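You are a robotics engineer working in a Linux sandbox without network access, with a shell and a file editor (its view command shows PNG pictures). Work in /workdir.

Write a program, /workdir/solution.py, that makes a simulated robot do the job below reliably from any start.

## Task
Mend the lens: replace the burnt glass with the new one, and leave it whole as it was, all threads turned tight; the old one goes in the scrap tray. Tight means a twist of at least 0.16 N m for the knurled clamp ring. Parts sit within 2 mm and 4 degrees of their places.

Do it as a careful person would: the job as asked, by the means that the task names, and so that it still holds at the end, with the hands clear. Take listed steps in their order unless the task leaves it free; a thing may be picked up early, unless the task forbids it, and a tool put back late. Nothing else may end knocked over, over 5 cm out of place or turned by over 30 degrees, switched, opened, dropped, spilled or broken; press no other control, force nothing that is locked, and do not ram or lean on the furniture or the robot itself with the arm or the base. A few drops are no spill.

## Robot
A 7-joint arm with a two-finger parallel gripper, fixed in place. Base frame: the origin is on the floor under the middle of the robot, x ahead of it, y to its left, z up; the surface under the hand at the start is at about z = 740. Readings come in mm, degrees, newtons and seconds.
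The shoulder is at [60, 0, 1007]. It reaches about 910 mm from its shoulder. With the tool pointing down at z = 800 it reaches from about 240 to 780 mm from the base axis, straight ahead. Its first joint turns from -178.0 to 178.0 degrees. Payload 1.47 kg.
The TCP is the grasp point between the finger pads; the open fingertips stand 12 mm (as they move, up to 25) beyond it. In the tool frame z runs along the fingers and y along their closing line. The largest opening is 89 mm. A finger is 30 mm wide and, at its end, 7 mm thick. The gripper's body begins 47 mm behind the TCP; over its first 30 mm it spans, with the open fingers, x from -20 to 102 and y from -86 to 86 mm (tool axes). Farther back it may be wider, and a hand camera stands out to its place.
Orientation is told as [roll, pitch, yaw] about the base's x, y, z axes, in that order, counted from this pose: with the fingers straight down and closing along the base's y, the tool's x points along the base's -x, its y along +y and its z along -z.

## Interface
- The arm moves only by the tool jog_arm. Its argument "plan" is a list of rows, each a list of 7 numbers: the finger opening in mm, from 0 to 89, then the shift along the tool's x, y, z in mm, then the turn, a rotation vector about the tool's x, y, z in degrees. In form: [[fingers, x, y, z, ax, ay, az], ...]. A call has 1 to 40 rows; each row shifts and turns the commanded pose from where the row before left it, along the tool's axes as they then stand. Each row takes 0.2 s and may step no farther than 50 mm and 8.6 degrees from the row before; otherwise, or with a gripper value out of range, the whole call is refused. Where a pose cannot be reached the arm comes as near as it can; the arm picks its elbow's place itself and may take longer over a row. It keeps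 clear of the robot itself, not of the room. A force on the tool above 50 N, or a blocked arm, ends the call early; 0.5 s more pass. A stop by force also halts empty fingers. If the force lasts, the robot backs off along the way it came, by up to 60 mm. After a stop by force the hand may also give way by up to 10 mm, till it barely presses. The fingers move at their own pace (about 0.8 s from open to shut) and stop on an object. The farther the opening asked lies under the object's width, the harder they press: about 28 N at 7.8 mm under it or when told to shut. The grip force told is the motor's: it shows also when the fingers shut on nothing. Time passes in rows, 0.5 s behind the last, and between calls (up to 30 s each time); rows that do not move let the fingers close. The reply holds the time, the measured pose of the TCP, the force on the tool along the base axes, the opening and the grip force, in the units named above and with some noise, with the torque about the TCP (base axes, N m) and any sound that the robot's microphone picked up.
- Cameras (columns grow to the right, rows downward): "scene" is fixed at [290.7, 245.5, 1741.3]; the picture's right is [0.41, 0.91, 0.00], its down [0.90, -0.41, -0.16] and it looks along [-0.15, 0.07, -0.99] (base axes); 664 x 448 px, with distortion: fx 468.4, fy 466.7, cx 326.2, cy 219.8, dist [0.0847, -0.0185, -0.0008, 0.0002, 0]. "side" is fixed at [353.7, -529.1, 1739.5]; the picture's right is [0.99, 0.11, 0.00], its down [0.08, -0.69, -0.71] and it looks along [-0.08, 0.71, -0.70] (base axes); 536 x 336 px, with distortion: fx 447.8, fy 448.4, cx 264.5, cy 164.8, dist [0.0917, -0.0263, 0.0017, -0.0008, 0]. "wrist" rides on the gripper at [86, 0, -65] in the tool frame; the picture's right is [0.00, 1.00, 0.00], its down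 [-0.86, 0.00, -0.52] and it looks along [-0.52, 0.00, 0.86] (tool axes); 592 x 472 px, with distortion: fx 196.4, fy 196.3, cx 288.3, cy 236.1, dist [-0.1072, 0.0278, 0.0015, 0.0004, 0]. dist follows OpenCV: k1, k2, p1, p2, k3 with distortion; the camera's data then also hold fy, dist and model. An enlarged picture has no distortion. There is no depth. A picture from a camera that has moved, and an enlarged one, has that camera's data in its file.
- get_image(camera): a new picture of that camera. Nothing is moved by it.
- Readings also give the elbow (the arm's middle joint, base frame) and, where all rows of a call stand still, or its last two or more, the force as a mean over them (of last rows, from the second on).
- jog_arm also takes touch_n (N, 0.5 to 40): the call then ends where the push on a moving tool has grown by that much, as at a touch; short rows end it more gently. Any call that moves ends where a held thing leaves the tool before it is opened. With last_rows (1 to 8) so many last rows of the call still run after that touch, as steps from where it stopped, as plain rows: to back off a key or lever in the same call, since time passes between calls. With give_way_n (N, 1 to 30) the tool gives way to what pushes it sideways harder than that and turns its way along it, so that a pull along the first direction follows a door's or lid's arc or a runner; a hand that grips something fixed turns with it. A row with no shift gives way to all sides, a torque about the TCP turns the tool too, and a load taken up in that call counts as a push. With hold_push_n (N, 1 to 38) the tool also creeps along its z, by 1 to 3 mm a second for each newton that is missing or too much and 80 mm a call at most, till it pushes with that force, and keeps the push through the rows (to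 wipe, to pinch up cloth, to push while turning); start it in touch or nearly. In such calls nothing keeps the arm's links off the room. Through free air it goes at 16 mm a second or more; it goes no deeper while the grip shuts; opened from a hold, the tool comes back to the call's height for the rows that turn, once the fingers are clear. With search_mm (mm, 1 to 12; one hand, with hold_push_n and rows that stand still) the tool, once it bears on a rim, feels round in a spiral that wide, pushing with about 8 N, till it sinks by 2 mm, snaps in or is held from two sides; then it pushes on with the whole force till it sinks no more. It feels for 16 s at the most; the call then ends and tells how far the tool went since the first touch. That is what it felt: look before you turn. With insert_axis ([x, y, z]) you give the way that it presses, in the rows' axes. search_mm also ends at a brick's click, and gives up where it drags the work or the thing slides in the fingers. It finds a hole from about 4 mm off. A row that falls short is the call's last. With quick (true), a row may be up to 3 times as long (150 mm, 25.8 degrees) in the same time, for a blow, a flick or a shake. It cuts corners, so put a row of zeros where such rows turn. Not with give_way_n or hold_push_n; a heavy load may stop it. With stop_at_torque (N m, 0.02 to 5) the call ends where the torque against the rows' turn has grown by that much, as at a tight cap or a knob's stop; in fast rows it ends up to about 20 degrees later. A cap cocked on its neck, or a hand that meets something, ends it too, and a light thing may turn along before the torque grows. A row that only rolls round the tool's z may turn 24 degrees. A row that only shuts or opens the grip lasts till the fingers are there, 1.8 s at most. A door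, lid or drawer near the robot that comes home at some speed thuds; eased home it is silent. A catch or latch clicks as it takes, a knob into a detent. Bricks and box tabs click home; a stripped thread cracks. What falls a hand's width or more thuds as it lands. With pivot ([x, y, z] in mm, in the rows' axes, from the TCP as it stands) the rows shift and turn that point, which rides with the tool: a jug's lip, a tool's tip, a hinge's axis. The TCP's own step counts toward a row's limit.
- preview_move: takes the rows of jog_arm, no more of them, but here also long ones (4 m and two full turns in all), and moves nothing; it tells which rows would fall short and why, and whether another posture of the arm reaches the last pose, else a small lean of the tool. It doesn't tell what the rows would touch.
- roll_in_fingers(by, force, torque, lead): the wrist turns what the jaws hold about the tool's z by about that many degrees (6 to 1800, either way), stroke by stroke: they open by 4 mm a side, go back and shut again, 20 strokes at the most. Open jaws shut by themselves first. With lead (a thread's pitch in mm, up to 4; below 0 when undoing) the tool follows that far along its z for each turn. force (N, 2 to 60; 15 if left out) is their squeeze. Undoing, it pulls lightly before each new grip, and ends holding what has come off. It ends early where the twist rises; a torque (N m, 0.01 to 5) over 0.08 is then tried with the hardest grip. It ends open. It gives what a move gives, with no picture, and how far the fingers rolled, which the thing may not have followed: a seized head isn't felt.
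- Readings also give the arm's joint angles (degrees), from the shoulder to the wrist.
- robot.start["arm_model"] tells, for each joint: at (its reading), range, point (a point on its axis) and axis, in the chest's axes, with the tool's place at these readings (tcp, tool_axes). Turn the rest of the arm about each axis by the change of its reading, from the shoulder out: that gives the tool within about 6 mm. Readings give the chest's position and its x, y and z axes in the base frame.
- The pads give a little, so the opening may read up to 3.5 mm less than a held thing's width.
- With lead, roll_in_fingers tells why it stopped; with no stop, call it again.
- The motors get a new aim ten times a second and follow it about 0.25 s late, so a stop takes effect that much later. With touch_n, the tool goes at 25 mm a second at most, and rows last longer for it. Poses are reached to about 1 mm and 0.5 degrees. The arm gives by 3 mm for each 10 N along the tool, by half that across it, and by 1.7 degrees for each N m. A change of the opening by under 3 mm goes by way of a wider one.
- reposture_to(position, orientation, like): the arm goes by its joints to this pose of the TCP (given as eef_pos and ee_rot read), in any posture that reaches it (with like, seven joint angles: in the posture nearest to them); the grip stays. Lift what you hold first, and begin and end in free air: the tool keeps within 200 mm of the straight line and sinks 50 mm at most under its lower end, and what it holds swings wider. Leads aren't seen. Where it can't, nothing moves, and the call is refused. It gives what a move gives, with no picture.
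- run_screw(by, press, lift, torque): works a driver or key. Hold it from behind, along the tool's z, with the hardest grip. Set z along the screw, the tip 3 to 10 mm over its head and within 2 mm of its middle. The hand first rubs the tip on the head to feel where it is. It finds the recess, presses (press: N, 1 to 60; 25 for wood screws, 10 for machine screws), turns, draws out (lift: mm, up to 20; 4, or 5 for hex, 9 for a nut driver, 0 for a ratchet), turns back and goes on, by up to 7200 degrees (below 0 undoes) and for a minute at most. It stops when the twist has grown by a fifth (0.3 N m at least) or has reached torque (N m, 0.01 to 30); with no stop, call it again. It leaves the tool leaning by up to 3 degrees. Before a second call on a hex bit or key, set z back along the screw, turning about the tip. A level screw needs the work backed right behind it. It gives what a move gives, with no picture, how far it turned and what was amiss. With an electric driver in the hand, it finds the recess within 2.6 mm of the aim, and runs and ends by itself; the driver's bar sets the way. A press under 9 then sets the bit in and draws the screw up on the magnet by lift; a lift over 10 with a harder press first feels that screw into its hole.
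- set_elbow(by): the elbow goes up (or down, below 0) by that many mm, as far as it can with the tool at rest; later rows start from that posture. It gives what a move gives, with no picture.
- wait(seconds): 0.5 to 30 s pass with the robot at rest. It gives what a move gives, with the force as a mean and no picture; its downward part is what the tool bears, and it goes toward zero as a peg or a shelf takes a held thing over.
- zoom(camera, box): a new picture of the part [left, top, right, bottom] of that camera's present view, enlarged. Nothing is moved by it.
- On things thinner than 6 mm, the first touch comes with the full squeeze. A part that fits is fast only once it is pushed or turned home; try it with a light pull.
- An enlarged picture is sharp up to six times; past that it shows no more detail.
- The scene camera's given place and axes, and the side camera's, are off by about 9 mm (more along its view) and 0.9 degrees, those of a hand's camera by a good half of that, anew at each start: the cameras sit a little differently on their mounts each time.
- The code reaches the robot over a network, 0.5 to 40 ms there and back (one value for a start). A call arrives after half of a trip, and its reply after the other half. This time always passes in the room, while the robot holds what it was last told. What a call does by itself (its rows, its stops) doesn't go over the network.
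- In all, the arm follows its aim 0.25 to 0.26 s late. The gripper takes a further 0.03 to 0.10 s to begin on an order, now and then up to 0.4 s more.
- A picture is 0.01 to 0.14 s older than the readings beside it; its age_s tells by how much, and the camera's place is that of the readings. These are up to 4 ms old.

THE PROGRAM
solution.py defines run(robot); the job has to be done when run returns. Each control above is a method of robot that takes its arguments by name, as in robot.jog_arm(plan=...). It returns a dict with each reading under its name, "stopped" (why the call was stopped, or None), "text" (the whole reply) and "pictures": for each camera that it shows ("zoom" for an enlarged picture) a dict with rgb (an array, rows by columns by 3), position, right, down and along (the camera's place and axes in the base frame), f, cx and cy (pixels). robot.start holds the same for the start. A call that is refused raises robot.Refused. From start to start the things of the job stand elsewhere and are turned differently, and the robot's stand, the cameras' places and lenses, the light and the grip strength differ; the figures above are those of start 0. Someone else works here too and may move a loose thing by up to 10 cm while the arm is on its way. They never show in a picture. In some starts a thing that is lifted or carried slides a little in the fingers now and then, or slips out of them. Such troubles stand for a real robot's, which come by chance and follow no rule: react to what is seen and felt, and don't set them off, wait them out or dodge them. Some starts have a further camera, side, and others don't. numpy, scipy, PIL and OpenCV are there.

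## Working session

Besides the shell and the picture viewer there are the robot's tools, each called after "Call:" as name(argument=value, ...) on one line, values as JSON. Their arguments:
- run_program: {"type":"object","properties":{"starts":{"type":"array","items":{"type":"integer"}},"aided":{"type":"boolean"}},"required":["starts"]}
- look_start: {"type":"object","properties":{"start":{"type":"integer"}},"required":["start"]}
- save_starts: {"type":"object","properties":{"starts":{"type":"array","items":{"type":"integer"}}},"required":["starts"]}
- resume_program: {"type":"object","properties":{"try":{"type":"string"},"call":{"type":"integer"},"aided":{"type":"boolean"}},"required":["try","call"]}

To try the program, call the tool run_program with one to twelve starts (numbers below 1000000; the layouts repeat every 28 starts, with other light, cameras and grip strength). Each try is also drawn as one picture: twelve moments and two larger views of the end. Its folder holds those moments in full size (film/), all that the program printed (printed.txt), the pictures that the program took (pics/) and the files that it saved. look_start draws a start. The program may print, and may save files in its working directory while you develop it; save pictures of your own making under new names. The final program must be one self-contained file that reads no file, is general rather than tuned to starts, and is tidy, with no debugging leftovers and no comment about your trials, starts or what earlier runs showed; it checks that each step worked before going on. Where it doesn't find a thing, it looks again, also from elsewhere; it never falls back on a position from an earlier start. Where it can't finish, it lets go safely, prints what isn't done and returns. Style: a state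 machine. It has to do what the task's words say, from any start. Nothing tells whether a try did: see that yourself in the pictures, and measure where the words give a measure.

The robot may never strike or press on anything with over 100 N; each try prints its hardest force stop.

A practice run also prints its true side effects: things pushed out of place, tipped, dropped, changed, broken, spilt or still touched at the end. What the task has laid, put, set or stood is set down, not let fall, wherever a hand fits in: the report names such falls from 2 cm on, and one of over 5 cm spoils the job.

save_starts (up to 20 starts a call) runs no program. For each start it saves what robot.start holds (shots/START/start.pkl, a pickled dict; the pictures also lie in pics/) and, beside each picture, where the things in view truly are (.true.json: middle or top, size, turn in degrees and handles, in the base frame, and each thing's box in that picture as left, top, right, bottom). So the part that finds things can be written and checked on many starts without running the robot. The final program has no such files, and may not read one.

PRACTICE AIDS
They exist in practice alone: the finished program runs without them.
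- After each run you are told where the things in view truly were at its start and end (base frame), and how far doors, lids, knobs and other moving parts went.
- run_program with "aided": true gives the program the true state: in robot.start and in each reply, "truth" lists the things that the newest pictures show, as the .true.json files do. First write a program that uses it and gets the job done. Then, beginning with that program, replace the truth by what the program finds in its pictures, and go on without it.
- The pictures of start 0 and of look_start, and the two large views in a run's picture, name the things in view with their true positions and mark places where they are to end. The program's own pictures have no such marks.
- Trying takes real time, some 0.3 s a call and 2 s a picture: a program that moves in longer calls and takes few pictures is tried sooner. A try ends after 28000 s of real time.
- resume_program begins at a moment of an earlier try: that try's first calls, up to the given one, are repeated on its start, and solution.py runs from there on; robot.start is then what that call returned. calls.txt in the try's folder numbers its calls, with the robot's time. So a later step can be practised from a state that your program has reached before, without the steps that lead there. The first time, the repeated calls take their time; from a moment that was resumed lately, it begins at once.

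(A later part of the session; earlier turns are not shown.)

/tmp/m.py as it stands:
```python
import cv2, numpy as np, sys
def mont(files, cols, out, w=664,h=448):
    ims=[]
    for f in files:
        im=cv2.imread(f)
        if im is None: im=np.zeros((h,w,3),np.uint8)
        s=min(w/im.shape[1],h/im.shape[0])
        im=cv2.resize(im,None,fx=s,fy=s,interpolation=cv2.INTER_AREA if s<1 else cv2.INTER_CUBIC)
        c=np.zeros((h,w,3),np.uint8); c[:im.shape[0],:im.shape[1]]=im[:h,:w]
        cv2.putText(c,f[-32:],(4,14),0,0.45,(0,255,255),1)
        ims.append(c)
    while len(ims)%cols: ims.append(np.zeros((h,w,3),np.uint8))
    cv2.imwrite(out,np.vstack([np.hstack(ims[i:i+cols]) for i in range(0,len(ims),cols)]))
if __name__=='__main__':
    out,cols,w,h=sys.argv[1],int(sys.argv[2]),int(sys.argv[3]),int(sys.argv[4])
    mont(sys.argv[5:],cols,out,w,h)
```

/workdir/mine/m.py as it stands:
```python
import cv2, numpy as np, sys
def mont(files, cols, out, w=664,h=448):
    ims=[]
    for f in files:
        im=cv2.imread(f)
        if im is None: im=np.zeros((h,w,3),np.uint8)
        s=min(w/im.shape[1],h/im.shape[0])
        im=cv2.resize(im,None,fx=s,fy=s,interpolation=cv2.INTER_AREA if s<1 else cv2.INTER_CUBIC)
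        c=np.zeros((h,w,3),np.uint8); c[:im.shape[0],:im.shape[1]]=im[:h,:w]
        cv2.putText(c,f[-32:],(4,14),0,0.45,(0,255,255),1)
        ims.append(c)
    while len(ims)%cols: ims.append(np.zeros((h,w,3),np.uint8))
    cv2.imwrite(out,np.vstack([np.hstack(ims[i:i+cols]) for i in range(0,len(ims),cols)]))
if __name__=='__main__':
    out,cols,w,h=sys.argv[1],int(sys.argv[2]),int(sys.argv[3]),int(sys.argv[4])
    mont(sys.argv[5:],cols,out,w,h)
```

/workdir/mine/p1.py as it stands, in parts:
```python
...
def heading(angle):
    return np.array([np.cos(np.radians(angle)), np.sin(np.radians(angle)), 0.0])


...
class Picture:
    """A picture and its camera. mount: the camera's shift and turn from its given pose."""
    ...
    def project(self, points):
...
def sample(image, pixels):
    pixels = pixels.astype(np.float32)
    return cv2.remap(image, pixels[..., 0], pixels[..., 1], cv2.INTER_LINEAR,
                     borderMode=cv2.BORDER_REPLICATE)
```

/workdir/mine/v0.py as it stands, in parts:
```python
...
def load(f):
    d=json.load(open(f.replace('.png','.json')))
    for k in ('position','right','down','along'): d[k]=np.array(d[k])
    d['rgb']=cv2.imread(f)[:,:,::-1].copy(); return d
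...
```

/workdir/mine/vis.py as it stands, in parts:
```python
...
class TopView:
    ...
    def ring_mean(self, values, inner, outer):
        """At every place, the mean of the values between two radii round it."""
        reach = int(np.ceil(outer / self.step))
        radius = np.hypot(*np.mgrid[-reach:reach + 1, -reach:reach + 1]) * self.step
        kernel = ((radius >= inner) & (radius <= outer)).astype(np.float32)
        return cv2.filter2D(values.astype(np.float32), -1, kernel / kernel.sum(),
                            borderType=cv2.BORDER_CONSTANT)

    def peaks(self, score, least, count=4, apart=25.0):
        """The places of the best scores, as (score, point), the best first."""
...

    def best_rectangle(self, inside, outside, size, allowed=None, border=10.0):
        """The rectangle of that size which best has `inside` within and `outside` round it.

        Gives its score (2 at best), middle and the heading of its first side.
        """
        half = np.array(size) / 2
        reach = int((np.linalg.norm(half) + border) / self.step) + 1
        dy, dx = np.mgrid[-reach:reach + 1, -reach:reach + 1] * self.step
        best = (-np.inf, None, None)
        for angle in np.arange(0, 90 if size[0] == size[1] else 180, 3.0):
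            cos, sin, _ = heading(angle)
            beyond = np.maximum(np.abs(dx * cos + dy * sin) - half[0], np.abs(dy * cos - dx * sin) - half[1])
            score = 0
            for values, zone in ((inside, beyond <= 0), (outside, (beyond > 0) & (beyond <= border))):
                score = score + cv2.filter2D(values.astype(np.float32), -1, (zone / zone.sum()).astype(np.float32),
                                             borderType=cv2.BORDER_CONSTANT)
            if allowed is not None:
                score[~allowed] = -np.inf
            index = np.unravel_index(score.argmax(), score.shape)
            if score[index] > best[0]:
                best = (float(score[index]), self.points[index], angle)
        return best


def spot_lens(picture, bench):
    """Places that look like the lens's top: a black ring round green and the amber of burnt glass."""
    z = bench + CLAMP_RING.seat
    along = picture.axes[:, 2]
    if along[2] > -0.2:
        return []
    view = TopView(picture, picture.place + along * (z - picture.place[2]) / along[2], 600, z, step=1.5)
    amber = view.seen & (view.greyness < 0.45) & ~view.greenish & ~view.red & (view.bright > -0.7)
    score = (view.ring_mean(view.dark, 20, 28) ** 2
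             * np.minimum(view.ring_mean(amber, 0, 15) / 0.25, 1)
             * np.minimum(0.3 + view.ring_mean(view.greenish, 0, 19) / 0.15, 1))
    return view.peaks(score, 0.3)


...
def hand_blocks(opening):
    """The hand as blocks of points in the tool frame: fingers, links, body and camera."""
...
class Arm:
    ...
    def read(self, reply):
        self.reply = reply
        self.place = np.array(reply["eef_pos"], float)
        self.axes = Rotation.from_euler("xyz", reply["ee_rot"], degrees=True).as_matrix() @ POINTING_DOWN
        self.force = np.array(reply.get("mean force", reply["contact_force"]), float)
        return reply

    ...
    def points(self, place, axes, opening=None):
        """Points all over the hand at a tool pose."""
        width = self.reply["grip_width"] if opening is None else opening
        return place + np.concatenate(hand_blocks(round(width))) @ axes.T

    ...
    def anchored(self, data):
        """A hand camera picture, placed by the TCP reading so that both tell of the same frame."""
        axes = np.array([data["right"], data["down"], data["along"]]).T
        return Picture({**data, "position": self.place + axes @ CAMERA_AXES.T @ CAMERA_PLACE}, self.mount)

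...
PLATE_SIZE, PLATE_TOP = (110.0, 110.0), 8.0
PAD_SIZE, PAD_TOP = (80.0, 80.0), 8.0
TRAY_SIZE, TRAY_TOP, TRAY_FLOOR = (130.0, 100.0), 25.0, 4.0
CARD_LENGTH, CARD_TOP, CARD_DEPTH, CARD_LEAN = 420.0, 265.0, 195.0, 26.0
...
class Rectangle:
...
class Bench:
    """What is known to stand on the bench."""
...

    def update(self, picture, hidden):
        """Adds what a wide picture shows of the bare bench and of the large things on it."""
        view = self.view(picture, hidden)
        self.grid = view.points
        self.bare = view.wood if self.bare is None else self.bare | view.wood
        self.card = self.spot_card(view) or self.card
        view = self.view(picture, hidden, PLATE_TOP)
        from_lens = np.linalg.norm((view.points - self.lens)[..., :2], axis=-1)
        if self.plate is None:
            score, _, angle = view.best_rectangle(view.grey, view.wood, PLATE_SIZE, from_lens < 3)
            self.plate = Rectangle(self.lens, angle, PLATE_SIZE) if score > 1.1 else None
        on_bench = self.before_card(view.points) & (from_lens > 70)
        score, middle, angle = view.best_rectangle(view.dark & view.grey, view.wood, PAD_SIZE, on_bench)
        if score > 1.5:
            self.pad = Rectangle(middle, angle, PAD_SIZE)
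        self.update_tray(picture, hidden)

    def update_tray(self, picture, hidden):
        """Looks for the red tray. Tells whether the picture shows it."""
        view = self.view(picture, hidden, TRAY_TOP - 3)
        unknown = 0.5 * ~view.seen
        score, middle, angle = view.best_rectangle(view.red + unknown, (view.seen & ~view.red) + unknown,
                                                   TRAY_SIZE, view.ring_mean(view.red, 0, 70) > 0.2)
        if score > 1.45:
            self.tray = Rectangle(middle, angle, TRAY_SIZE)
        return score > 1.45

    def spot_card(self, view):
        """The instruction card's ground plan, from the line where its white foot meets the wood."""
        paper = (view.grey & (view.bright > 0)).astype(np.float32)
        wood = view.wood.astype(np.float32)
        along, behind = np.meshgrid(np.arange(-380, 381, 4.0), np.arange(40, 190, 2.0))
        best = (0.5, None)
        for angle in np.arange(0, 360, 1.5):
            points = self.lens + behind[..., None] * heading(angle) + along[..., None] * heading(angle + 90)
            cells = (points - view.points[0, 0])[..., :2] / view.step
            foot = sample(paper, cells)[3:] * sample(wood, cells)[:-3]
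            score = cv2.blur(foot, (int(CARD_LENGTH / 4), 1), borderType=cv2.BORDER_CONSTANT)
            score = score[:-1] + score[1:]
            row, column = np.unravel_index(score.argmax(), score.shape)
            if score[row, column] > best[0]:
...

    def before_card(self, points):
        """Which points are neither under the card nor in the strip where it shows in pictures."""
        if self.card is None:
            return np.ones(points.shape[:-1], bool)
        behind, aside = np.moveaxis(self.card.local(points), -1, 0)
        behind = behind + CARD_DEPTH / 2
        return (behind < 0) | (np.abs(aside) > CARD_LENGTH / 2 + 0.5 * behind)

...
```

```bash
cd /workdir/mine; cat devlib.py; cat lib0.py; cat ../solution.py | tail -120; ls; ls ../runs
```

```text
import numpy as np, cv2
def anchored(e):
    d=dict(e['pic']); C=np.array([d['right'],d['down'],d['along']]).T
    M=np.array([[0,1,0],[-0.856,0,-0.517],[-0.517,0,0.856]])
    d['position']=e['p']+C@(M@np.array([86.3,0,-65.4])); return d
def draw(S,pic,part,pose):
    im=np.clip(pic.rgb[...,::-1],0,255).astype(np.uint8).copy()
    o,t,w=S.outline(part,pose,pic.place)
    for u in pic.project(pose.centre+o): cv2.circle(im,(int(round(u[0]*16)),int(round(u[1]*16))),16,(255,0,255),-1,cv2.LINE_AA,4)
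    return im
def grid(ims,cols,out,w=444,h=354):
    ims=[cv2.resize(i,(w,h),interpolation=cv2.INTER_AREA) for i in ims]
    while len(ims)%cols: ims.append(ims[0]*0)
    cv2.imwrite(out,np.vstack([np.hstack(ims[i:i+cols]) for i in range(0,len(ims),cols)]))
def rim_stats(S,items,rims,reach=1.2):
    """items: (picture, pose). Radial edge offsets (mm) per rim and sector (0 = towards the eye)."""
    for r,z in rims:
        rows={}
        for pic,pose in items:
            img=S.contrast_image(pic,1,0.9)
            e=pic.place-pose.centre; e1=S.unit(e-(e@pose.axis)*pose.axis); e2=np.cross(pose.axis,e1)
            th=np.radians(np.arange(0,360,5.)); rad=np.cos(th)[:,None]*e1+np.sin(th)[:,None]*e2
            d=np.arange(-reach,reach+.01,0.05)
            c=S.sample(img,pic.project(pose.centre+z*pose.axis+rad[:,None]*(r+d)[:,None]))
            g=np.linalg.norm(c[:,4:]-c[:,:-4],axis=2); k=g.argmax(1)
            for t,kk,gg in zip(np.degrees(th),k,g.max(1)): rows.setdefault(int(min(t,360-t)//30.01),[]).append((d[kk+2],gg))
        print((r,z),' '.join(f'{np.median(np.array(v)[:,0]):+.2f}±{np.std(np.array(v)[:,0]):.2f}/{np.median(np.array(v)[:,1]):.0f}' for k,v in sorted(rows.items())))
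import numpy as np, cv2, pickle
from scipy.spatial.transform import Rotation as Rot
R0 = np.diag([-1.0, 1.0, -1.0])
def down(yaw): return Rot.from_euler('z', yaw, degrees=True).as_matrix() @ R0
def brief(r):
    return ' | '.join(l for l in r['text'].split('\n') if not l.startswith(('chest','elbow')))
class Arm:
    def __init__(s, robot):
        s.robot = robot; s.take(robot.start); s.grip = 89.0 if s.r['grip_force']<1 else 0.0
    def take(s, r):
        s.r = r; s.p = np.array(r['eef_pos'], float)
        s.R = Rot.from_euler('xyz', r['ee_rot'], degrees=True).as_matrix() @ R0
        return r
    def rows(s, p, R, step=30, turn=8, grip=None, p0=None, Ra=None):
        p0 = s.p if p0 is None else p0; Ra = s.R if Ra is None else Ra
        grip = s.grip if grip is None else grip
        rv = Rot.from_matrix(Ra.T @ R).as_rotvec()
        n = int(max(1, np.ceil(np.linalg.norm(p - p0) / step), np.ceil(np.degrees(np.linalg.norm(rv)) / turn)))
        out = []
        for i in range(n):
            Ri = Ra @ Rot.from_rotvec(rv * i / n).as_matrix()
            out.append([float(grip), *map(float, Ri.T @ (p - p0) / n), *map(float, np.degrees(rv) / n)])
        return out
    def move(s, p, R=None, step=30, turn=8, grip=None, still=0, **kw):
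        R = s.R if R is None else R
        if grip is not None: s.grip = grip
        rows = s.rows(np.array(p, float), R, step, turn) + [[float(s.grip),0,0,0,0,0,0]]*still
        for i in range(0, len(rows), 40):
            r = s.take(s.robot.jog_arm(plan=rows[i:i+40], **kw))
            if r['stopped']: break
        return r
    def jog(s, rows, **kw):
        s.grip = rows[-1][0]
        return s.take(s.robot.jog_arm(plan=[[float(v) for v in r] for r in rows], **kw))
def truth(r, name):
    for t in r.get('truth', []):
        if t['name'] == name: return t
def proj(pic, P):
    d = np.asarray(P, float) - pic['position']
    x = d @ pic['right'] / (d @ pic['along']); y = d @ pic['down'] / (d @ pic['along'])
    if pic.get('dist') is not None:
        k1,k2,p1,p2,k3 = pic['dist']; r2 = x*x+y*y; g = 1+k1*r2+k2*r2*r2+k3*r2**3
        x, y = x*g+2*p1*x*y+p2*(r2+2*x*x), y*g+p1*(r2+2*y*y)+2*p2*x*y
    return np.stack([pic['f']*x+pic['cx'], pic.get('fy',pic['f'])*y+pic['cy']], -1)
def zoom_at(arm, P, radius, cam='wrist'):
    pic = arm.robot.get_image(camera=cam)['pictures'][cam]
    u = proj(pic, P); h = pic['f']*radius/np.linalg.norm(np.array(P)-pic['position'])
    H,W = pic['rgb'].shape[:2]
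    box=[max(0,u[0]-h*W/H),max(0,u[1]-h),min(W,u[0]+h*W/H),min(H,u[1]+h)]
    r = arm.robot.zoom(camera=cam, box=[int(b) for b in box])
    return r
def short(r):
    ex=[l for l in r['text'].split('\n') if not l.startswith(('chest','elbow','t:','eef_pos','ee_rot','contact_force','moment','grip_','joint','mean force'))]
    return f"t{r['t']} p{r['eef_pos']} r{r['ee_rot']} F{r.get('mean force',r['contact_force'])} M{r['moment']} w{r['grip_width']} g{r['grip_force']} j7 {r['joint angles'][6]} "+' | '.join(ex)
def tr(r,*names):
    return '; '.join(f"{t['name'][:6]} {t.get('centre')} y{t['yaw']} t{t.get('tilt')} {t.get('foot_top_z')}" for t in r.get('truth',[]) if t['name'][:3] in names)
MOUNT_P=np.array([86.,0,-65]); MOUNT_R=np.array([[0,1,0],[-0.856,0,-0.517],[-0.517,0,0.856]]).T
def zoom2(arm, P, radius):
    pic=dict(arm.robot.start['pictures']['wrist'])
    C=arm.R@MOUNT_R
    pic.update(position=arm.p+arm.R@MOUNT_P,right=C[:,0],down=C[:,1],along=C[:,2])
    u = proj(pic, P); h = pic['f']*radius/((np.array(P)-pic['position'])@pic['along'])
    H,W = pic['rgb'].shape[:2]
    box=[max(0,u[0]-h*W/H),max(0,u[1]-h),min(W,u[0]+h*W/H),min(H,u[1]+h)]
    return arm.robot.zoom(camera='wrist', box=[int(b) for b in box])
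def lens_true(r):
    x,y,_=truth(r,'knurled clamp ring')['centre']
    u=round(((x+y)/2**.5-495)/50)*50+495; v=round(((y-x)/2**.5-30)/50)*50+30
    return np.array([(u-v)/2**.5,(u+v)/2**.5])
import numpy as np, cv2, pickle
from scipy.spatial.transform import Rotation as Rot
R0 = np.diag([-1.0, 1.0, -1.0])
def down(yaw): return Rot.from_euler('z', yaw, degrees=True).as_matrix() @ R0
def brief(r):
    return ' | '.join(l for l in r['text'].split('\n') if not l.startswith(('chest','elbow')))
class Arm:
    def __init__(s, robot):
        s.robot = robot; s.take(robot.start); s.grip = 89.0 if s.r['grip_force']<1 else 0.0
    def take(s, r):
        s.r = r; s.p = np.array(r['eef_pos'], float)
        s.R = Rot.from_euler('xyz', r['ee_rot'], degrees=True).as_matrix() @ R0
        return r
    def rows(s, p, R, step=30, turn=8, grip=None, p0=None, Ra=None):
        p0 = s.p if p0 is None else p0; Ra = s.R if Ra is None else Ra
        grip = s.grip if grip is None else grip
        rv = Rot.from_matrix(Ra.T @ R).as_rotvec()
        n = int(max(1, np.ceil(np.linalg.norm(p - p0) / step), np.ceil(np.degrees(np.linalg.norm(rv)) / turn)))
        out = []
        for i in range(n):
            Ri = Ra @ Rot.from_rotvec(rv * i / n).as_matrix()
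            out.append([float(grip), *map(float, Ri.T @ (p - p0) / n), *map(float, np.degrees(rv) / n)])
        return out
    def move(s, p, R=None, step=30, turn=8, grip=None, still=0, **kw):
        R = s.R if R is None else R
        if grip is not None: s.grip = grip
        rows = s.rows(np.array(p, float), R, step, turn) + [[float(s.grip),0,0,0,0,0,0]]*still
        for i in range(0, len(rows), 40):
            r = s.take(s.robot.jog_arm(plan=rows[i:i+40], **kw))
            if r['stopped']: break
        return r
    def jog(s, rows, **kw):
        s.grip = rows[-1][0]
        return s.take(s.robot.jog_arm(plan=[[float(v) for v in r] for r in rows], **kw))
def truth(r, name):
    for t in r.get('truth', []):
        if t['name'] == name: return t
def proj(pic, P):
    d = np.asarray(P, float) - pic['position']
    x = d @ pic['right'] / (d @ pic['along']); y = d @ pic['down'] / (d @ pic['along'])
    if pic.get('dist') is not None:
        k1,k2,p1,p2,k3 = pic['dist']; r2 = x*x+y*y; g = 1+k1*r2+k2*r2*r2+k3*r2**3
        x, y = x*g+2*p1*x*y+p2*(r2+2*x*x), y*g+p1*(r2+2*y*y)+2*p2*x*y
    return np.stack([pic['f']*x+pic['cx'], pic.get('fy',pic['f'])*y+pic['cy']], -1)
def zoom_at(arm, P, radius, cam='wrist'):
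    pic = arm.robot.get_image(camera=cam)['pictures'][cam]
    u = proj(pic, P); h = pic['f']*radius/np.linalg.norm(np.array(P)-pic['position'])
    H,W = pic['rgb'].shape[:2]
    box=[max(0,u[0]-h*W/H),max(0,u[1]-h),min(W,u[0]+h*W/H),min(H,u[1]+h)]
    r = arm.robot.zoom(camera=cam, box=[int(b) for b in box])
    return r
def short(r):
    ex=[l for l in r['text'].split('\n') if not l.startswith(('chest','elbow','t:','eef_pos','ee_rot','contact_force','moment','grip_','joint','mean force'))]
    return f"t{r['t']} p{r['eef_pos']} r{r['ee_rot']} F{r.get('mean force',r['contact_force'])} M{r['moment']} w{r['grip_width']} g{r['grip_force']} j7 {r['joint angles'][6]} "+' | '.join(ex)
def tr(r,*names):
    return '; '.join(f"{t['name'][:6]} {t.get('centre')} y{t['yaw']} t{t.get('tilt')} {t.get('foot_top_z')}" for t in r.get('truth',[]) if t['name'][:3] in names)
MOUNT_P=np.array([86.,0,-65]); MOUNT_R=np.array([[0,1,0],[-0.856,0,-0.517],[-0.517,0,0.856]]).T
def zoom2(arm, P, radius):
    pic=dict(arm.robot.start['pictures']['wrist'])
    C=arm.R@MOUNT_R
    pic.update(position=arm.p+arm.R@MOUNT_P,right=C[:,0],down=C[:,1],along=C[:,2])
    u = proj(pic, P); h = pic['f']*radius/((np.array(P)-pic['position'])@pic['along'])
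    H,W = pic['rgb'].shape[:2]
    box=[max(0,u[0]-h*W/H),max(0,u[1]-h),min(W,u[0]+h*W/H),min(H,u[1]+h)]
    return arm.robot.zoom(camera='wrist', box=[int(b) for b in box])
def lens_true(r):
    x,y,_=truth(r,'knurled clamp ring')['centre']
    u=round(((x+y)/2**.5-495)/50)*50+495; v=round(((y-x)/2**.5-30)/50)*50+30
    return np.array([(u-v)/2**.5,(u+v)/2**.5])
def run(robot):
    a = Arm(robot)
    L = np.array([*lens_true(robot.start),835])
    az=np.degrees(np.arctan2(L[1],L[0]-60)); out=np.array([np.cos(np.radians(az)),np.sin(np.radians(az)),0])
    log=[]
    def rec(tag,r,key):
        log.append(dict(tag=tag,pic=r['pictures'][key],truth=r.get('truth'),p=a.p.copy(),R=a.R.copy(),w=a.r['grip_width']))
    a.move([a.p[0],a.p[1],1050], down(0),step=45)
    a.move(L-out*100+[0,0,190], down(az-30),step=45)
    r=robot.get_image(camera='wrist'); rec('survey',r,'wrist'); G=truth(r,'new glass')
    a.move(L+[0,0,100], down(az-30),step=45,still=1)
    rec('wide',robot.get_image(camera='wrist'),'wrist')
    rec('cal',zoom2(a,L,50),'zoom')
    for yaw,h in ((-30,30),(-110,30),(-190,30),(-190,90)):
        a.move(L+[0,0,h],down(az+yaw),still=1); rec('cal',zoom2(a,L,50),'zoom')
    a.move(L+[0,0,35],down(az-110),grip=46,still=3)
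    r=a.jog([[46,0,0,1,0,0,0]]*20,touch_n=3); print('touch',short(r)); touch=a.p.copy()
    a.move(L+[0,0,100],down(az-40),grip=89)
    if G:
        G=np.array(G['centre'])
        a.move([G[0],G[1],900],still=1); rec('glasswide',robot.get_image(camera='wrist'),'wrist')
        a.move([G[0],G[1],850],still=1); rec('glass',zoom2(a,G,45),'zoom')
        a.move([G[0],G[1],850],down(az-110),still=1); rec('glass',zoom2(a,G,45),'zoom')
    pickle.dump(dict(L=L,touch=touch,log=log),open('data.pkl','wb'))
a.png
b.png
devlib.py
lib0.py
m.py
p1.py
p2.py
p3.py
v0.py
vis.py
002_start0
003_start10
004_start10
005_start10
006_start10
007_start10
008_start2
009_start28
009_start29
009_start33
009_start34
009_start35
009_start37
009_start40
009_start41
```

```bash
cd /workdir; ls runs/009_start28 runs/009_start28/pics runs/009_start28/film; cat runs/009_start28/printed.txt | tail -40; cat runs/009_start28/calls.txt | head -30; python3 - <<'E'
import pickle
s=pickle.load(open('shots/0/start.pkl','rb'))
print(s.keys()); print(s['text'][:1500]); print(s['arm_model'])
d=pickle.load(open('runs/009_start28/data.pkl','rb'))
print(d['log'][0]['truth'])
E
```

```text
runs/009_start28:
calls.txt
data.pkl
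film
film.png
pics
printed.txt
solution.py

runs/009_start28/film:
00_0s.png
01_0s.png
02_5s.png
03_5s.png
04_11s.png
05_11s.png
06_19s.png
07_19s.png
08_24s.png
09_24s.png
10_27s.png
11_27s.png

runs/009_start28/pics:
000_scene.json
000_scene.png
000_side.json
000_side.png
000_wrist.json
000_wrist.png
003_wrist.json
003_wrist.png
005_wrist.json
005_wrist.png
006_zoom.json
006_zoom.png
009_zoom.json
009_zoom.png
011_zoom.json
011_zoom.png
014_zoom.json
014_zoom.png
016_zoom.json
016_zoom.png
022_wrist.json
022_wrist.png
025_zoom.json
025_zoom.png
027_zoom.json
027_zoom.png
touch t18.9 p[257.6, 440.8, 858.8] r[-0.1, 0.0, -44.1] F[0.2, -0.3, 0.4] M[0.01, 0.01, 0.0] w46.2 g0.1 j7 -72.1 stopped in row 13: the force on the tool changed by as much as was asked; the commanded pose now lies on the row's line, as far along as the tool got
1 0.8 s jog_arm
2 2.3 s jog_arm
3 2.4 s get_image
4 3.8 s jog_arm
5 3.8 s get_image
6 3.8 s zoom
7 5.2 s jog_arm
8 5.2 s zoom
9 8.0 s jog_arm
10 8.1 s zoom
11 11.0 s jog_arm
12 11.1 s zoom
13 12.2 s jog_arm
14 12.3 s zoom
15 15.6 s jog_arm
16 18.9 s jog_arm
17 21.5 s jog_arm
18 22.9 s jog_arm
19 22.9 s get_image
20 24.1 s jog_arm
21 24.1 s zoom
22 26.7 s jog_arm
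23 26.7 s zoom
dict_keys(['stopped', 'text', 't', 'eef_pos', 'ee_rot', 'contact_force', 'moment', 'grip_width', 'grip_force', 'joint angles', 'elbow', 'chest position', 'chest axes', 'pictures', 'arm_model'])
t: 0.0
eef_pos: [-16.3, 467.2, 1096.9]
ee_rot: [0.0, 0.0, 0.0]
contact_force: [-0.1, -0.2, 0.3]
moment: [-0.01, 0.0, -0.01]
grip_width: 88.6
grip_force: 0.0
joint angles: [98.3, -0.7, 1.0, 96.4, 0.0, 84.3, -80.7]
elbow: [50.4, 45.6, 1301.4]
chest position: [-0.1, -0.1, 1007.1]
chest axes: [[1.0, 0.0, 0.0], [0.0, 1.0, 0.0], [0.0, 0.0, 1.0]]
{'at': [98.3, -0.71, 0.95, 96.41, 0.01, 84.29, -80.74], 'range': [[-175.0, 175.0], [-116.0, 118.0], [-175.0, 175.0], [-3.0, 181.0], [-175.0, 175.0], [-95.0, 178.0], [-175.0, 175.0]], 'point': [[60.0, 0.0, 0.0], [60.0, 0.0, 0.0], [60.5, -3.6, 293.0], [52.1, 48.2, 293.6], [-4.0, 392.2, 336.7], [-4.0, 392.2, 336.7], [-16.2, 467.2, 239.7]], 'axis': [[0.0, 0.0, 1.0], [-0.9895, -0.1444, 0.0], [0.0018, -0.0123, 0.9999], [-0.987, -0.1609, -0.0002], [-0.16, 0.9821, -0.0993], [-0.987, -0.1608, -0.0001], [0.0001, 0.0001, -1.0]], 'slides': [False, False, False, False, False, False, False], 'tcp': [-16.2, 467.2, 89.9], 'tool_axes': [[-1.0, 0.0001, -0.0001], [0.0001, 1.0, 0.0001], [0.0001, 0.0001, -1.0]]}
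[{'name': 'new glass', 'centre': [302.0, 377.0, 753.0], 'size': [46.0, 46.0, 15.0], 'yaw': -122.0, 'tilt': 15, 'foot_top_z': [739.0, 767.0]}, {'name': 'green thrust ring', 'centre': [258.0, 442.0, 824.0], 'size': [46.0, 46.0, 15.0], 'yaw': -45.0, 'tilt': 0, 'foot_top_z': [816.0, 831.0]}, {'name': 'knurled clamp ring', 'centre': [258.0, 442.0, 819.0], 'size': [60.0, 60.0, 32.0], 'yaw': -45.0, 'tilt': 0, 'foot_top_z': [803.0, 835.0]}, {'name': 'burnt glass', 'centre': [258.0, 442.0, 814.0], 'size': [46.0, 46.0, 15.0], 'yaw': -45.0, 'tilt': 0, 'foot_top_z': [806.0, 821.0]}, {'name': 'lens scrap', 'top': [379.0, 178.0, 744.0], 'size': [124.0, 94.0], 'yaw': -26.0}, {'name': 'lens leaflet', 'centre': [334.0, 603.0, 873.0], 'size': [420.0, 193.0, 265.0], 'yaw': -43.0, 'tilt': 0, 'foot_top_z': [740.0, 1005.0]}, {'name': 'rubber pad', 'centre': [124.0, 548.0, 744.0], 'size': [80.0, 80.0, 8.0], 'yaw': -45.0, 'tilt': 0, 'foot_top_z': [740.0, 748.0]}, {'name': 'scrap tray', 'centre': [379.0, 178.0, 752.0], 'size': [130.0, 100.0, 25.0], 'yaw': -26.0, 'tilt': 0, 'foot_top_z': [740.0, 765.0]}]
```

View /workdir/start0/pics/000_scene.png

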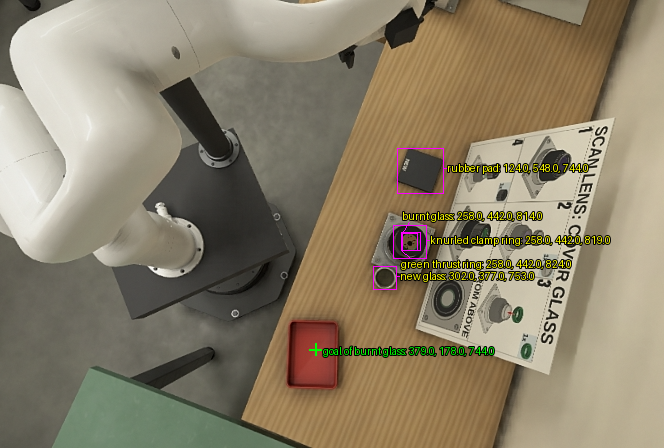

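View /workdir/runs/009_start28/pics/003_wrist.png

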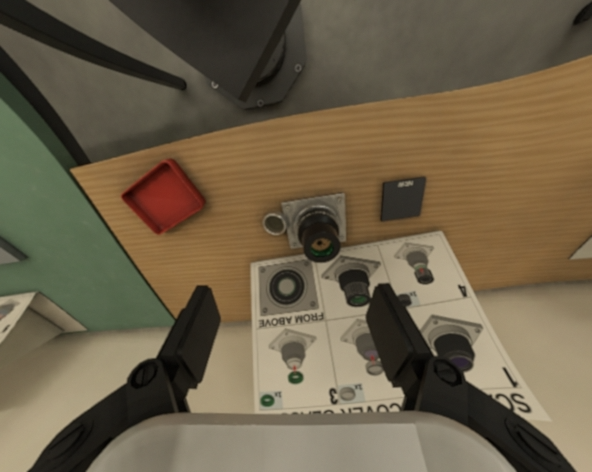

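```bash
cd /workdir; ls runs/002_start0/pics runs/003_start10/pics runs/006_start10/pics | grep png | head -80; python3 - <<'E'
import json,glob
for n in range(14):
    f=glob.glob(f'shots/{n}/pics/*.true.json')
    seen={}
    for g in f:
        t=json.load(open(g))
        t=t if isinstance(t,list) else t.get('things',t)
        for e in t: seen[e['name']]=e
    print(n,'; '.join(f"{k[:6]} {v.get('centre')} y{v.get('yaw')} t{v.get('tilt')}" for k,v in seen.items() if k[:3] in('new','knu','rub','scr') or k=='lens leaflet'))
E
```

```text
000_scene.png
000_side.png
000_wrist.png
001_zoom.png
002_zoom.png
003_zoom.png
004_zoom.png
005_zoom.png
006_zoom.png
007_zoom.png
008_zoom.png
009_zoom.png
010_zoom.png
000_scene.png
000_side.png
000_wrist.png
005_wrist.png
006_zoom.png
008_wrist.png
009_zoom.png
016_wrist.png
017_zoom.png
058_wrist.png
059_zoom.png
068_wrist.png
069_zoom.png
073_wrist.png
074_zoom.png
079_wrist.png
080_zoom.png
089_wrist.png
090_zoom.png
094_wrist.png
095_zoom.png
100_wrist.png
101_zoom.png
109_wrist.png
110_zoom.png
115_wrist.png
116_zoom.png
0 new gl [302.0, 377.0, 753.0] y-122.0 t15; knurle [258.0, 442.0, 819.0] y-45.0 t0; rubber [124.0, 548.0, 744.0] y-45.0 t0
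1 new gl [98.0, 655.0, 752.0] y87.0 t11; knurle [223.0, 477.0, 819.0] y-45.0 t0; scrap  [273.0, 272.0, 752.0] y-48.0 t0; lens l [353.0, 607.0, 873.0] y-45.0 t0
2 new gl [259.0, 463.0, 747.0] y38.0 t0; knurle [293.0, 548.0, 819.0] y-45.0 t0; scrap  [375.0, 388.0, 752.0] y-20.0 t0
3 new gl [249.0, 527.0, 747.0] y-143.0 t0; knurle [329.0, 583.0, 819.0] y-45.0 t0
4 new gl [75.0, 453.0, 747.0] y-168.0 t0; knurle [258.0, 442.0, 819.0] y-45.0 t0; scrap  [394.0, 177.0, 752.0] y-20.0 t0
5 new gl [438.0, 401.0, 754.0] y142.0 t17; knurle [364.0, 407.0, 819.0] y-45.0 t0; scrap  [506.0, 201.0, 752.0] y-59.0 t0
6 new gl [509.0, 410.0, 747.0] y71.0 t0; knurle [435.0, 548.0, 819.0] y-45.0 t0; scrap  [671.0, 399.0, 752.0] y-60.0 t0
7 new gl [166.0, 688.0, 753.0] y-46.0 t14; knurle [364.0, 619.0, 819.0] y-45.0 t0; rubber [218.0, 695.0, 744.0] y-50.0 t0; lens l [469.0, 751.0, 873.0] y-46.0 t0
8 new gl [102.0, 514.0, 747.0] y-47.0 t0; knurle [364.0, 407.0, 819.0] y-45.0 t0; rubber [230.0, 513.0, 744.0] y-45.0 t0
9 new gl [153.0, 550.0, 752.0] y-37.0 t12; knurle [293.0, 477.0, 819.0] y-45.0 t0; scrap  [523.0, 289.0, 752.0] y-29.0 t0; lens l [397.0, 636.0, 873.0] y-42.0 t0
10 new gl [200.0, 471.0, 747.0] y78.0 t0; knurle [293.0, 548.0, 819.0] y-45.0 t0; scrap  [425.0, 329.0, 752.0] y-58.0 t0
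11 new gl [152.0, 444.0, 747.0] y64.0 t0; knurle [258.0, 513.0, 819.0] y-45.0 t0; rubber [124.0, 619.0, 744.0] y-45.0 t0; lens l [372.0, 660.0, 873.0] y-43.0 t0
12 new gl [55.0, 641.0, 747.0] y72.0 t0; knurle [293.0, 477.0, 819.0] y-45.0 t0; scrap  [418.0, 340.0, 752.0] y-35.0 t0; lens l [455.0, 589.0, 873.0] y-45.0 t0
13 new gl [125.0, 487.0, 753.0] y-115.0 t14; knurle [258.0, 442.0, 819.0] y-45.0 t0; rubber [163.0, 524.0, 744.0] y-37.0 t0; lens l [347.0, 591.0, 873.0] y-40.0 t0; scrap  [372.0, 274.0, 752.0] y-47.0 t0
```

```bash
cd /workdir/mine; python3 - <<'E'
import re
s=open('p2.py').read()
a=s.index('    def best_rectangle(')
b=s.index('def spot_lens(')
new='''    def best_rectangle(self, inside, outside, size, near, reach, border=10.0):
        """The rectangle of that size, near a point, which best has `inside` within and `outside` round it.

        Gives its score (2 at best), its middle and the heading of its first side.
        """
        half = np.array(size) / 2
        cells, spare = int((np.linalg.norm(half) + border) / self.step) + 1, int(reach / self.step)
        dy, dx = np.mgrid[-cells:cells + 1, -cells:cells + 1] * self.step
        middle = tuple((near - self.points[0, 0])[:2] / self.step)
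        patches = [cv2.getRectSubPix(values.astype(np.float32), (2 * (cells + spare) + 1,) * 2, middle)
                   for values in (inside, outside)]
        best = (-np.inf, None, None)
        for angle in np.arange(0, 90 if size[0] == size[1] else 180, 1.5):
            cos, sin, _ = heading(angle)
            beyond = np.maximum(np.abs(dx * cos + dy * sin) - half[0], np.abs(dy * cos - dx * sin) - half[1])
            within = np.clip(0.5 - beyond / self.step, 0, 1)
            score = sum(cv2.matchTemplate(patch, (zone / zone.sum()).astype(np.float32), cv2.TM_CCORR)
                        for patch, zone in zip(patches, (within, (1 - within) * (beyond <= border))))
            row, column = np.unravel_index(score.argmax(), score.shape)
            if score[row, column] > best[0]:
                shift = (np.array([column, row]) - spare) * self.step
                best = (float(score[row, column]), np.append(near[:2] + shift, self.z), angle)
        return best


'''
open('p2.py','w').write(s[:a]+new+s[b:])
s=open('p3.py').read()
a=s.index('    def update(self, picture, hidden):')
b=s.index('    def before_card(')
new='''    def update(self, picture, hidden):
        """Adds what a wide picture shows of the bare bench and of the large things on it."""
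        view = self.view(picture, hidden)
        self.grid = view.points
        self.bare = view.wood if self.bare is None else self.bare | view.wood
        self.card = self.card or self.spot_card(view)
        view = self.view(picture, hidden, PLATE_TOP)
        if self.plate is None:
            score, _, angle = view.best_rectangle(view.grey, view.wood, PLATE_SIZE, self.lens, 0)
            self.plate = Rectangle(self.lens, angle, PLATE_SIZE) if score > 1.1 else None
        rubber = view.dark & view.grey
        likeness = view.ring_mean(rubber, 0, 38) * view.ring_mean(view.wood, 58, 66)
        likeness *= self.before_card(view.points) & (np.linalg.norm(view.points - self.lens, axis=-1) > 70)
        for _, near in view.peaks(likeness, 0.3, count=2, apart=60):
            score, middle, angle = view.best_rectangle(rubber, view.wood, PAD_SIZE, near, 16)
            if score > 1.5:
                self.pad = Rectangle(middle, angle, PAD_SIZE)
                break
        self.update_tray(picture, hidden)

    def update_tray(self, picture, hidden):
        """Looks for the red tray. Tells whether the picture shows it."""
        view = self.view(picture, hidden, TRAY_TOP - 3)
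        unknown = 0.5 * ~view.seen
        for _, near in view.peaks(view.ring_mean(view.red, 0, 60), 0.3, count=1):
            score, middle, angle = view.best_rectangle(view.red + unknown, (view.seen & ~view.red) + unknown,
                                                       TRAY_SIZE, near, 30)
            if score > 1.55:
                self.tray = Rectangle(middle, angle, TRAY_SIZE)
                return True
        return False

    def spot_card(self, view):
        """The instruction card's ground plan, from the line where its white foot meets the wood."""
        paper = (view.grey & (view.bright > 0)).astype(np.float32)
        wood = view.wood.astype(np.float32)
        along, behind = np.meshgrid(np.arange(-380, 381, 4.0), np.arange(40, 190, 2.0))
        origin = (self.lens - view.points[0, 0])[:2]
        best = (0.5, None)
        for angle in np.arange(0, 360, 1.5):
            cos, sin, _ = heading(angle)
            offsets = np.stack([behind * cos - along * sin, behind * sin + along * cos], -1)
            cells = (origin + offsets) / view.step
            foot = sample(paper, cells)[3:] * sample(wood, cells)[:-3]
            score = cv2.blur(foot, (int(CARD_LENGTH / 4), 1), borderType=cv2.BORDER_CONSTANT)
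            score = score[:-1] + score[1:]
            row, column = np.unravel_index(score.argmax(), score.shape)
            if score[row, column] > best[0]:
                middle = self.lens + np.append(offsets[row + 2, column], 0) + CARD_DEPTH / 2 * heading(angle)
                best = (score[row, column], Rectangle(middle, angle, (CARD_DEPTH, CARD_LENGTH)))
        return best[1]

'''
open('p3.py','w').write(s[:a]+new+s[b:])
E
cat p1.py p2.py p3.py > vis.py
cat > t1.py <<'E'
import sys,time,pickle,glob; sys.path.insert(0,'/workdir/mine')
import numpy as np, vis as S, devlib as D, cv2
for f in sorted(glob.glob('/workdir/runs/009_*/data.pkl')):
    d=pickle.load(open(f,'rb'))
    for e in d['log']:
        if e['tag'] not in('survey','wide','glasswide'): continue
        pic=S.Picture(D.anchored(e),d.get('mount',np.zeros(6)))
        blocks=[e['p']+b@e['R'].T for b in S.hand_blocks(89)[:-1]]
        mask=np.zeros(pic.rgb.shape[:2],np.uint8)
        for b in blocks:
            ah=b[(b-pic.place)@pic.axes[:,2]>10]
            if len(ah)>2: cv2.fillConvexPoly(mask,cv2.convexHull(pic.project(ah).astype(np.int32)),255)
        mask=cv2.dilate(mask,np.ones((9,9),np.uint8))
        B=S.Bench(d['L']); t=time.time(); B.update(pic,mask); dt=time.time()-t
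        T={x['name']:x for x in e['truth']}
        def err(r,n):
            if r is None: return 'None'
            if n not in T: return '?'
            return f"{np.round(r.middle[:2]-T[n]['centre'][:2])} {(r.angle-T[n]['yaw']+45)%90-45:.0f}"
        print(f[-16:-9],e['tag'],f'{dt:.1f}s','plate',B.plate and B.plate.angle,'pad',err(B.pad,'rubber pad'),'tray',err(B.tray,'scrap tray'),'card',err(B.card,'lens leaflet'))
E
python3 t1.py
```

```text
start28 survey 2.8s plate 46.5 pad [-2. -6.] 0 tray [ 3. -0.] 0 card [-3.  4.] 1
start28 wide 2.7s plate 46.5 pad [-2. -4.] 2 tray [-9.  8.] 0 card [-4.  8.] 1
start28 glasswide 2.6s plate 43.5 pad [-2. -6.] 2 tray [ 5. -2.] 0 card [-6.  7.] 1
start29 survey 3.1s plate 43.5 pad [-1. -4.] 0 tray [-0. -1.] 0 card [ 4. -1.] 0
start29 wide 2.5s plate 46.5 pad [ 1. -4.] 0 tray [-0. -1.] 0 card [ 8. -3.] 0
start29 glasswide 1.5s plate 46.5 pad [-1. -2.] 0 tray None card [ 4. -1.] 0
start33 survey 2.9s plate 46.5 pad [ 0. -2.] 0 tray [-4. -0.] 0 card [-1.  4.] -2
start33 wide 3.1s plate 46.5 pad [ 0. -2.] -2 tray [-2. -4.] 0 card [-3.  7.] -2
start33 glasswide 2.3s plate 48.0 pad None tray [ 0. -2.] 0 card [ 9. -3.] -2
start34 survey 2.9s plate 43.5 pad [ 2. -2.] 0 tray None card [3. 1.] -2
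start34 wide 2.9s plate 46.5 pad [2. 0.] 0 tray [ -4. -11.] 4 card [-0.  4.] -2
start34 glasswide 2.8s plate 42.0 pad None tray [-0.  1.] -2 card [ 61. -48.] -2
start35 survey 3.0s plate 43.5 pad [ 2. -2.] -1 tray [-3. -0.] -1 card [2. 2.] -0
start35 wide 2.8s plate 46.5 pad [ 0. -0.] 0 tray [-1. -4.] 0 card [2. 2.] -0
start35 glasswide 2.7s plate None pad [-2. -0.] -2 tray None card None
start37 survey 2.7s plate 43.5 pad [ 2. -2.] 0 tray [ 0. -4.] 0 card [2. 5.] -2
start37 wide 3.0s plate 42.0 pad [ 2. -2.] 0 tray [ 2. -4.] -1 card [ 8. -1.] -2
start37 glasswide 3.3s plate 46.5 pad [-2. -2.] -1 tray ? card None
start40 survey 3.2s plate 43.5 pad [ 0. -4.] -2 tray [-1. -3.] 0 card [ 5. -2.] 0
start40 wide 3.0s plate 46.5 pad [ 0. -2.] 0 tray [ 1. -3.] 0 card [1. 5.] 0
start40 glasswide 2.9s plate 43.5 pad [-4. -2.] 0 tray ? card None
start41 survey 2.7s plate 46.5 pad [ 1. -2.] -0 tray [2. 2.] 0 card [1. 7.] 1
start41 wide 3.1s plate 46.5 pad [ 1. -2.] -0 tray [0. 2.] 0 card [-3.  7.] 1
start41 glasswide 3.1s plate 48.0 pad [-1. -2.] -0 tray [ 4. -2.] 0 card [1. 7.] 1
```

```bash
cd /workdir; ls runs/007_start10/pics | grep zoom.png | tr '\n' ' '; python3 mine/m.py mine/a.png 4 370 295 runs/006_start10/pics/{059,069,074,080,090,095,101,110,116}_zoom.png runs/009_start28/pics/025_zoom.png runs/009_start29/pics/025_zoom.png runs/009_start33/pics/025_zoom.png
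```

```text
129_zoom.png 159_zoom.png 174_zoom.png 203_zoom.png 214_zoom.png 218_zoom.png [ WARN:0@0.141] global loadsave.cpp:275 findDecoder imread_('runs/009_start33/pics/025_zoom.png'): can't open/read file: check file path/integrity
```

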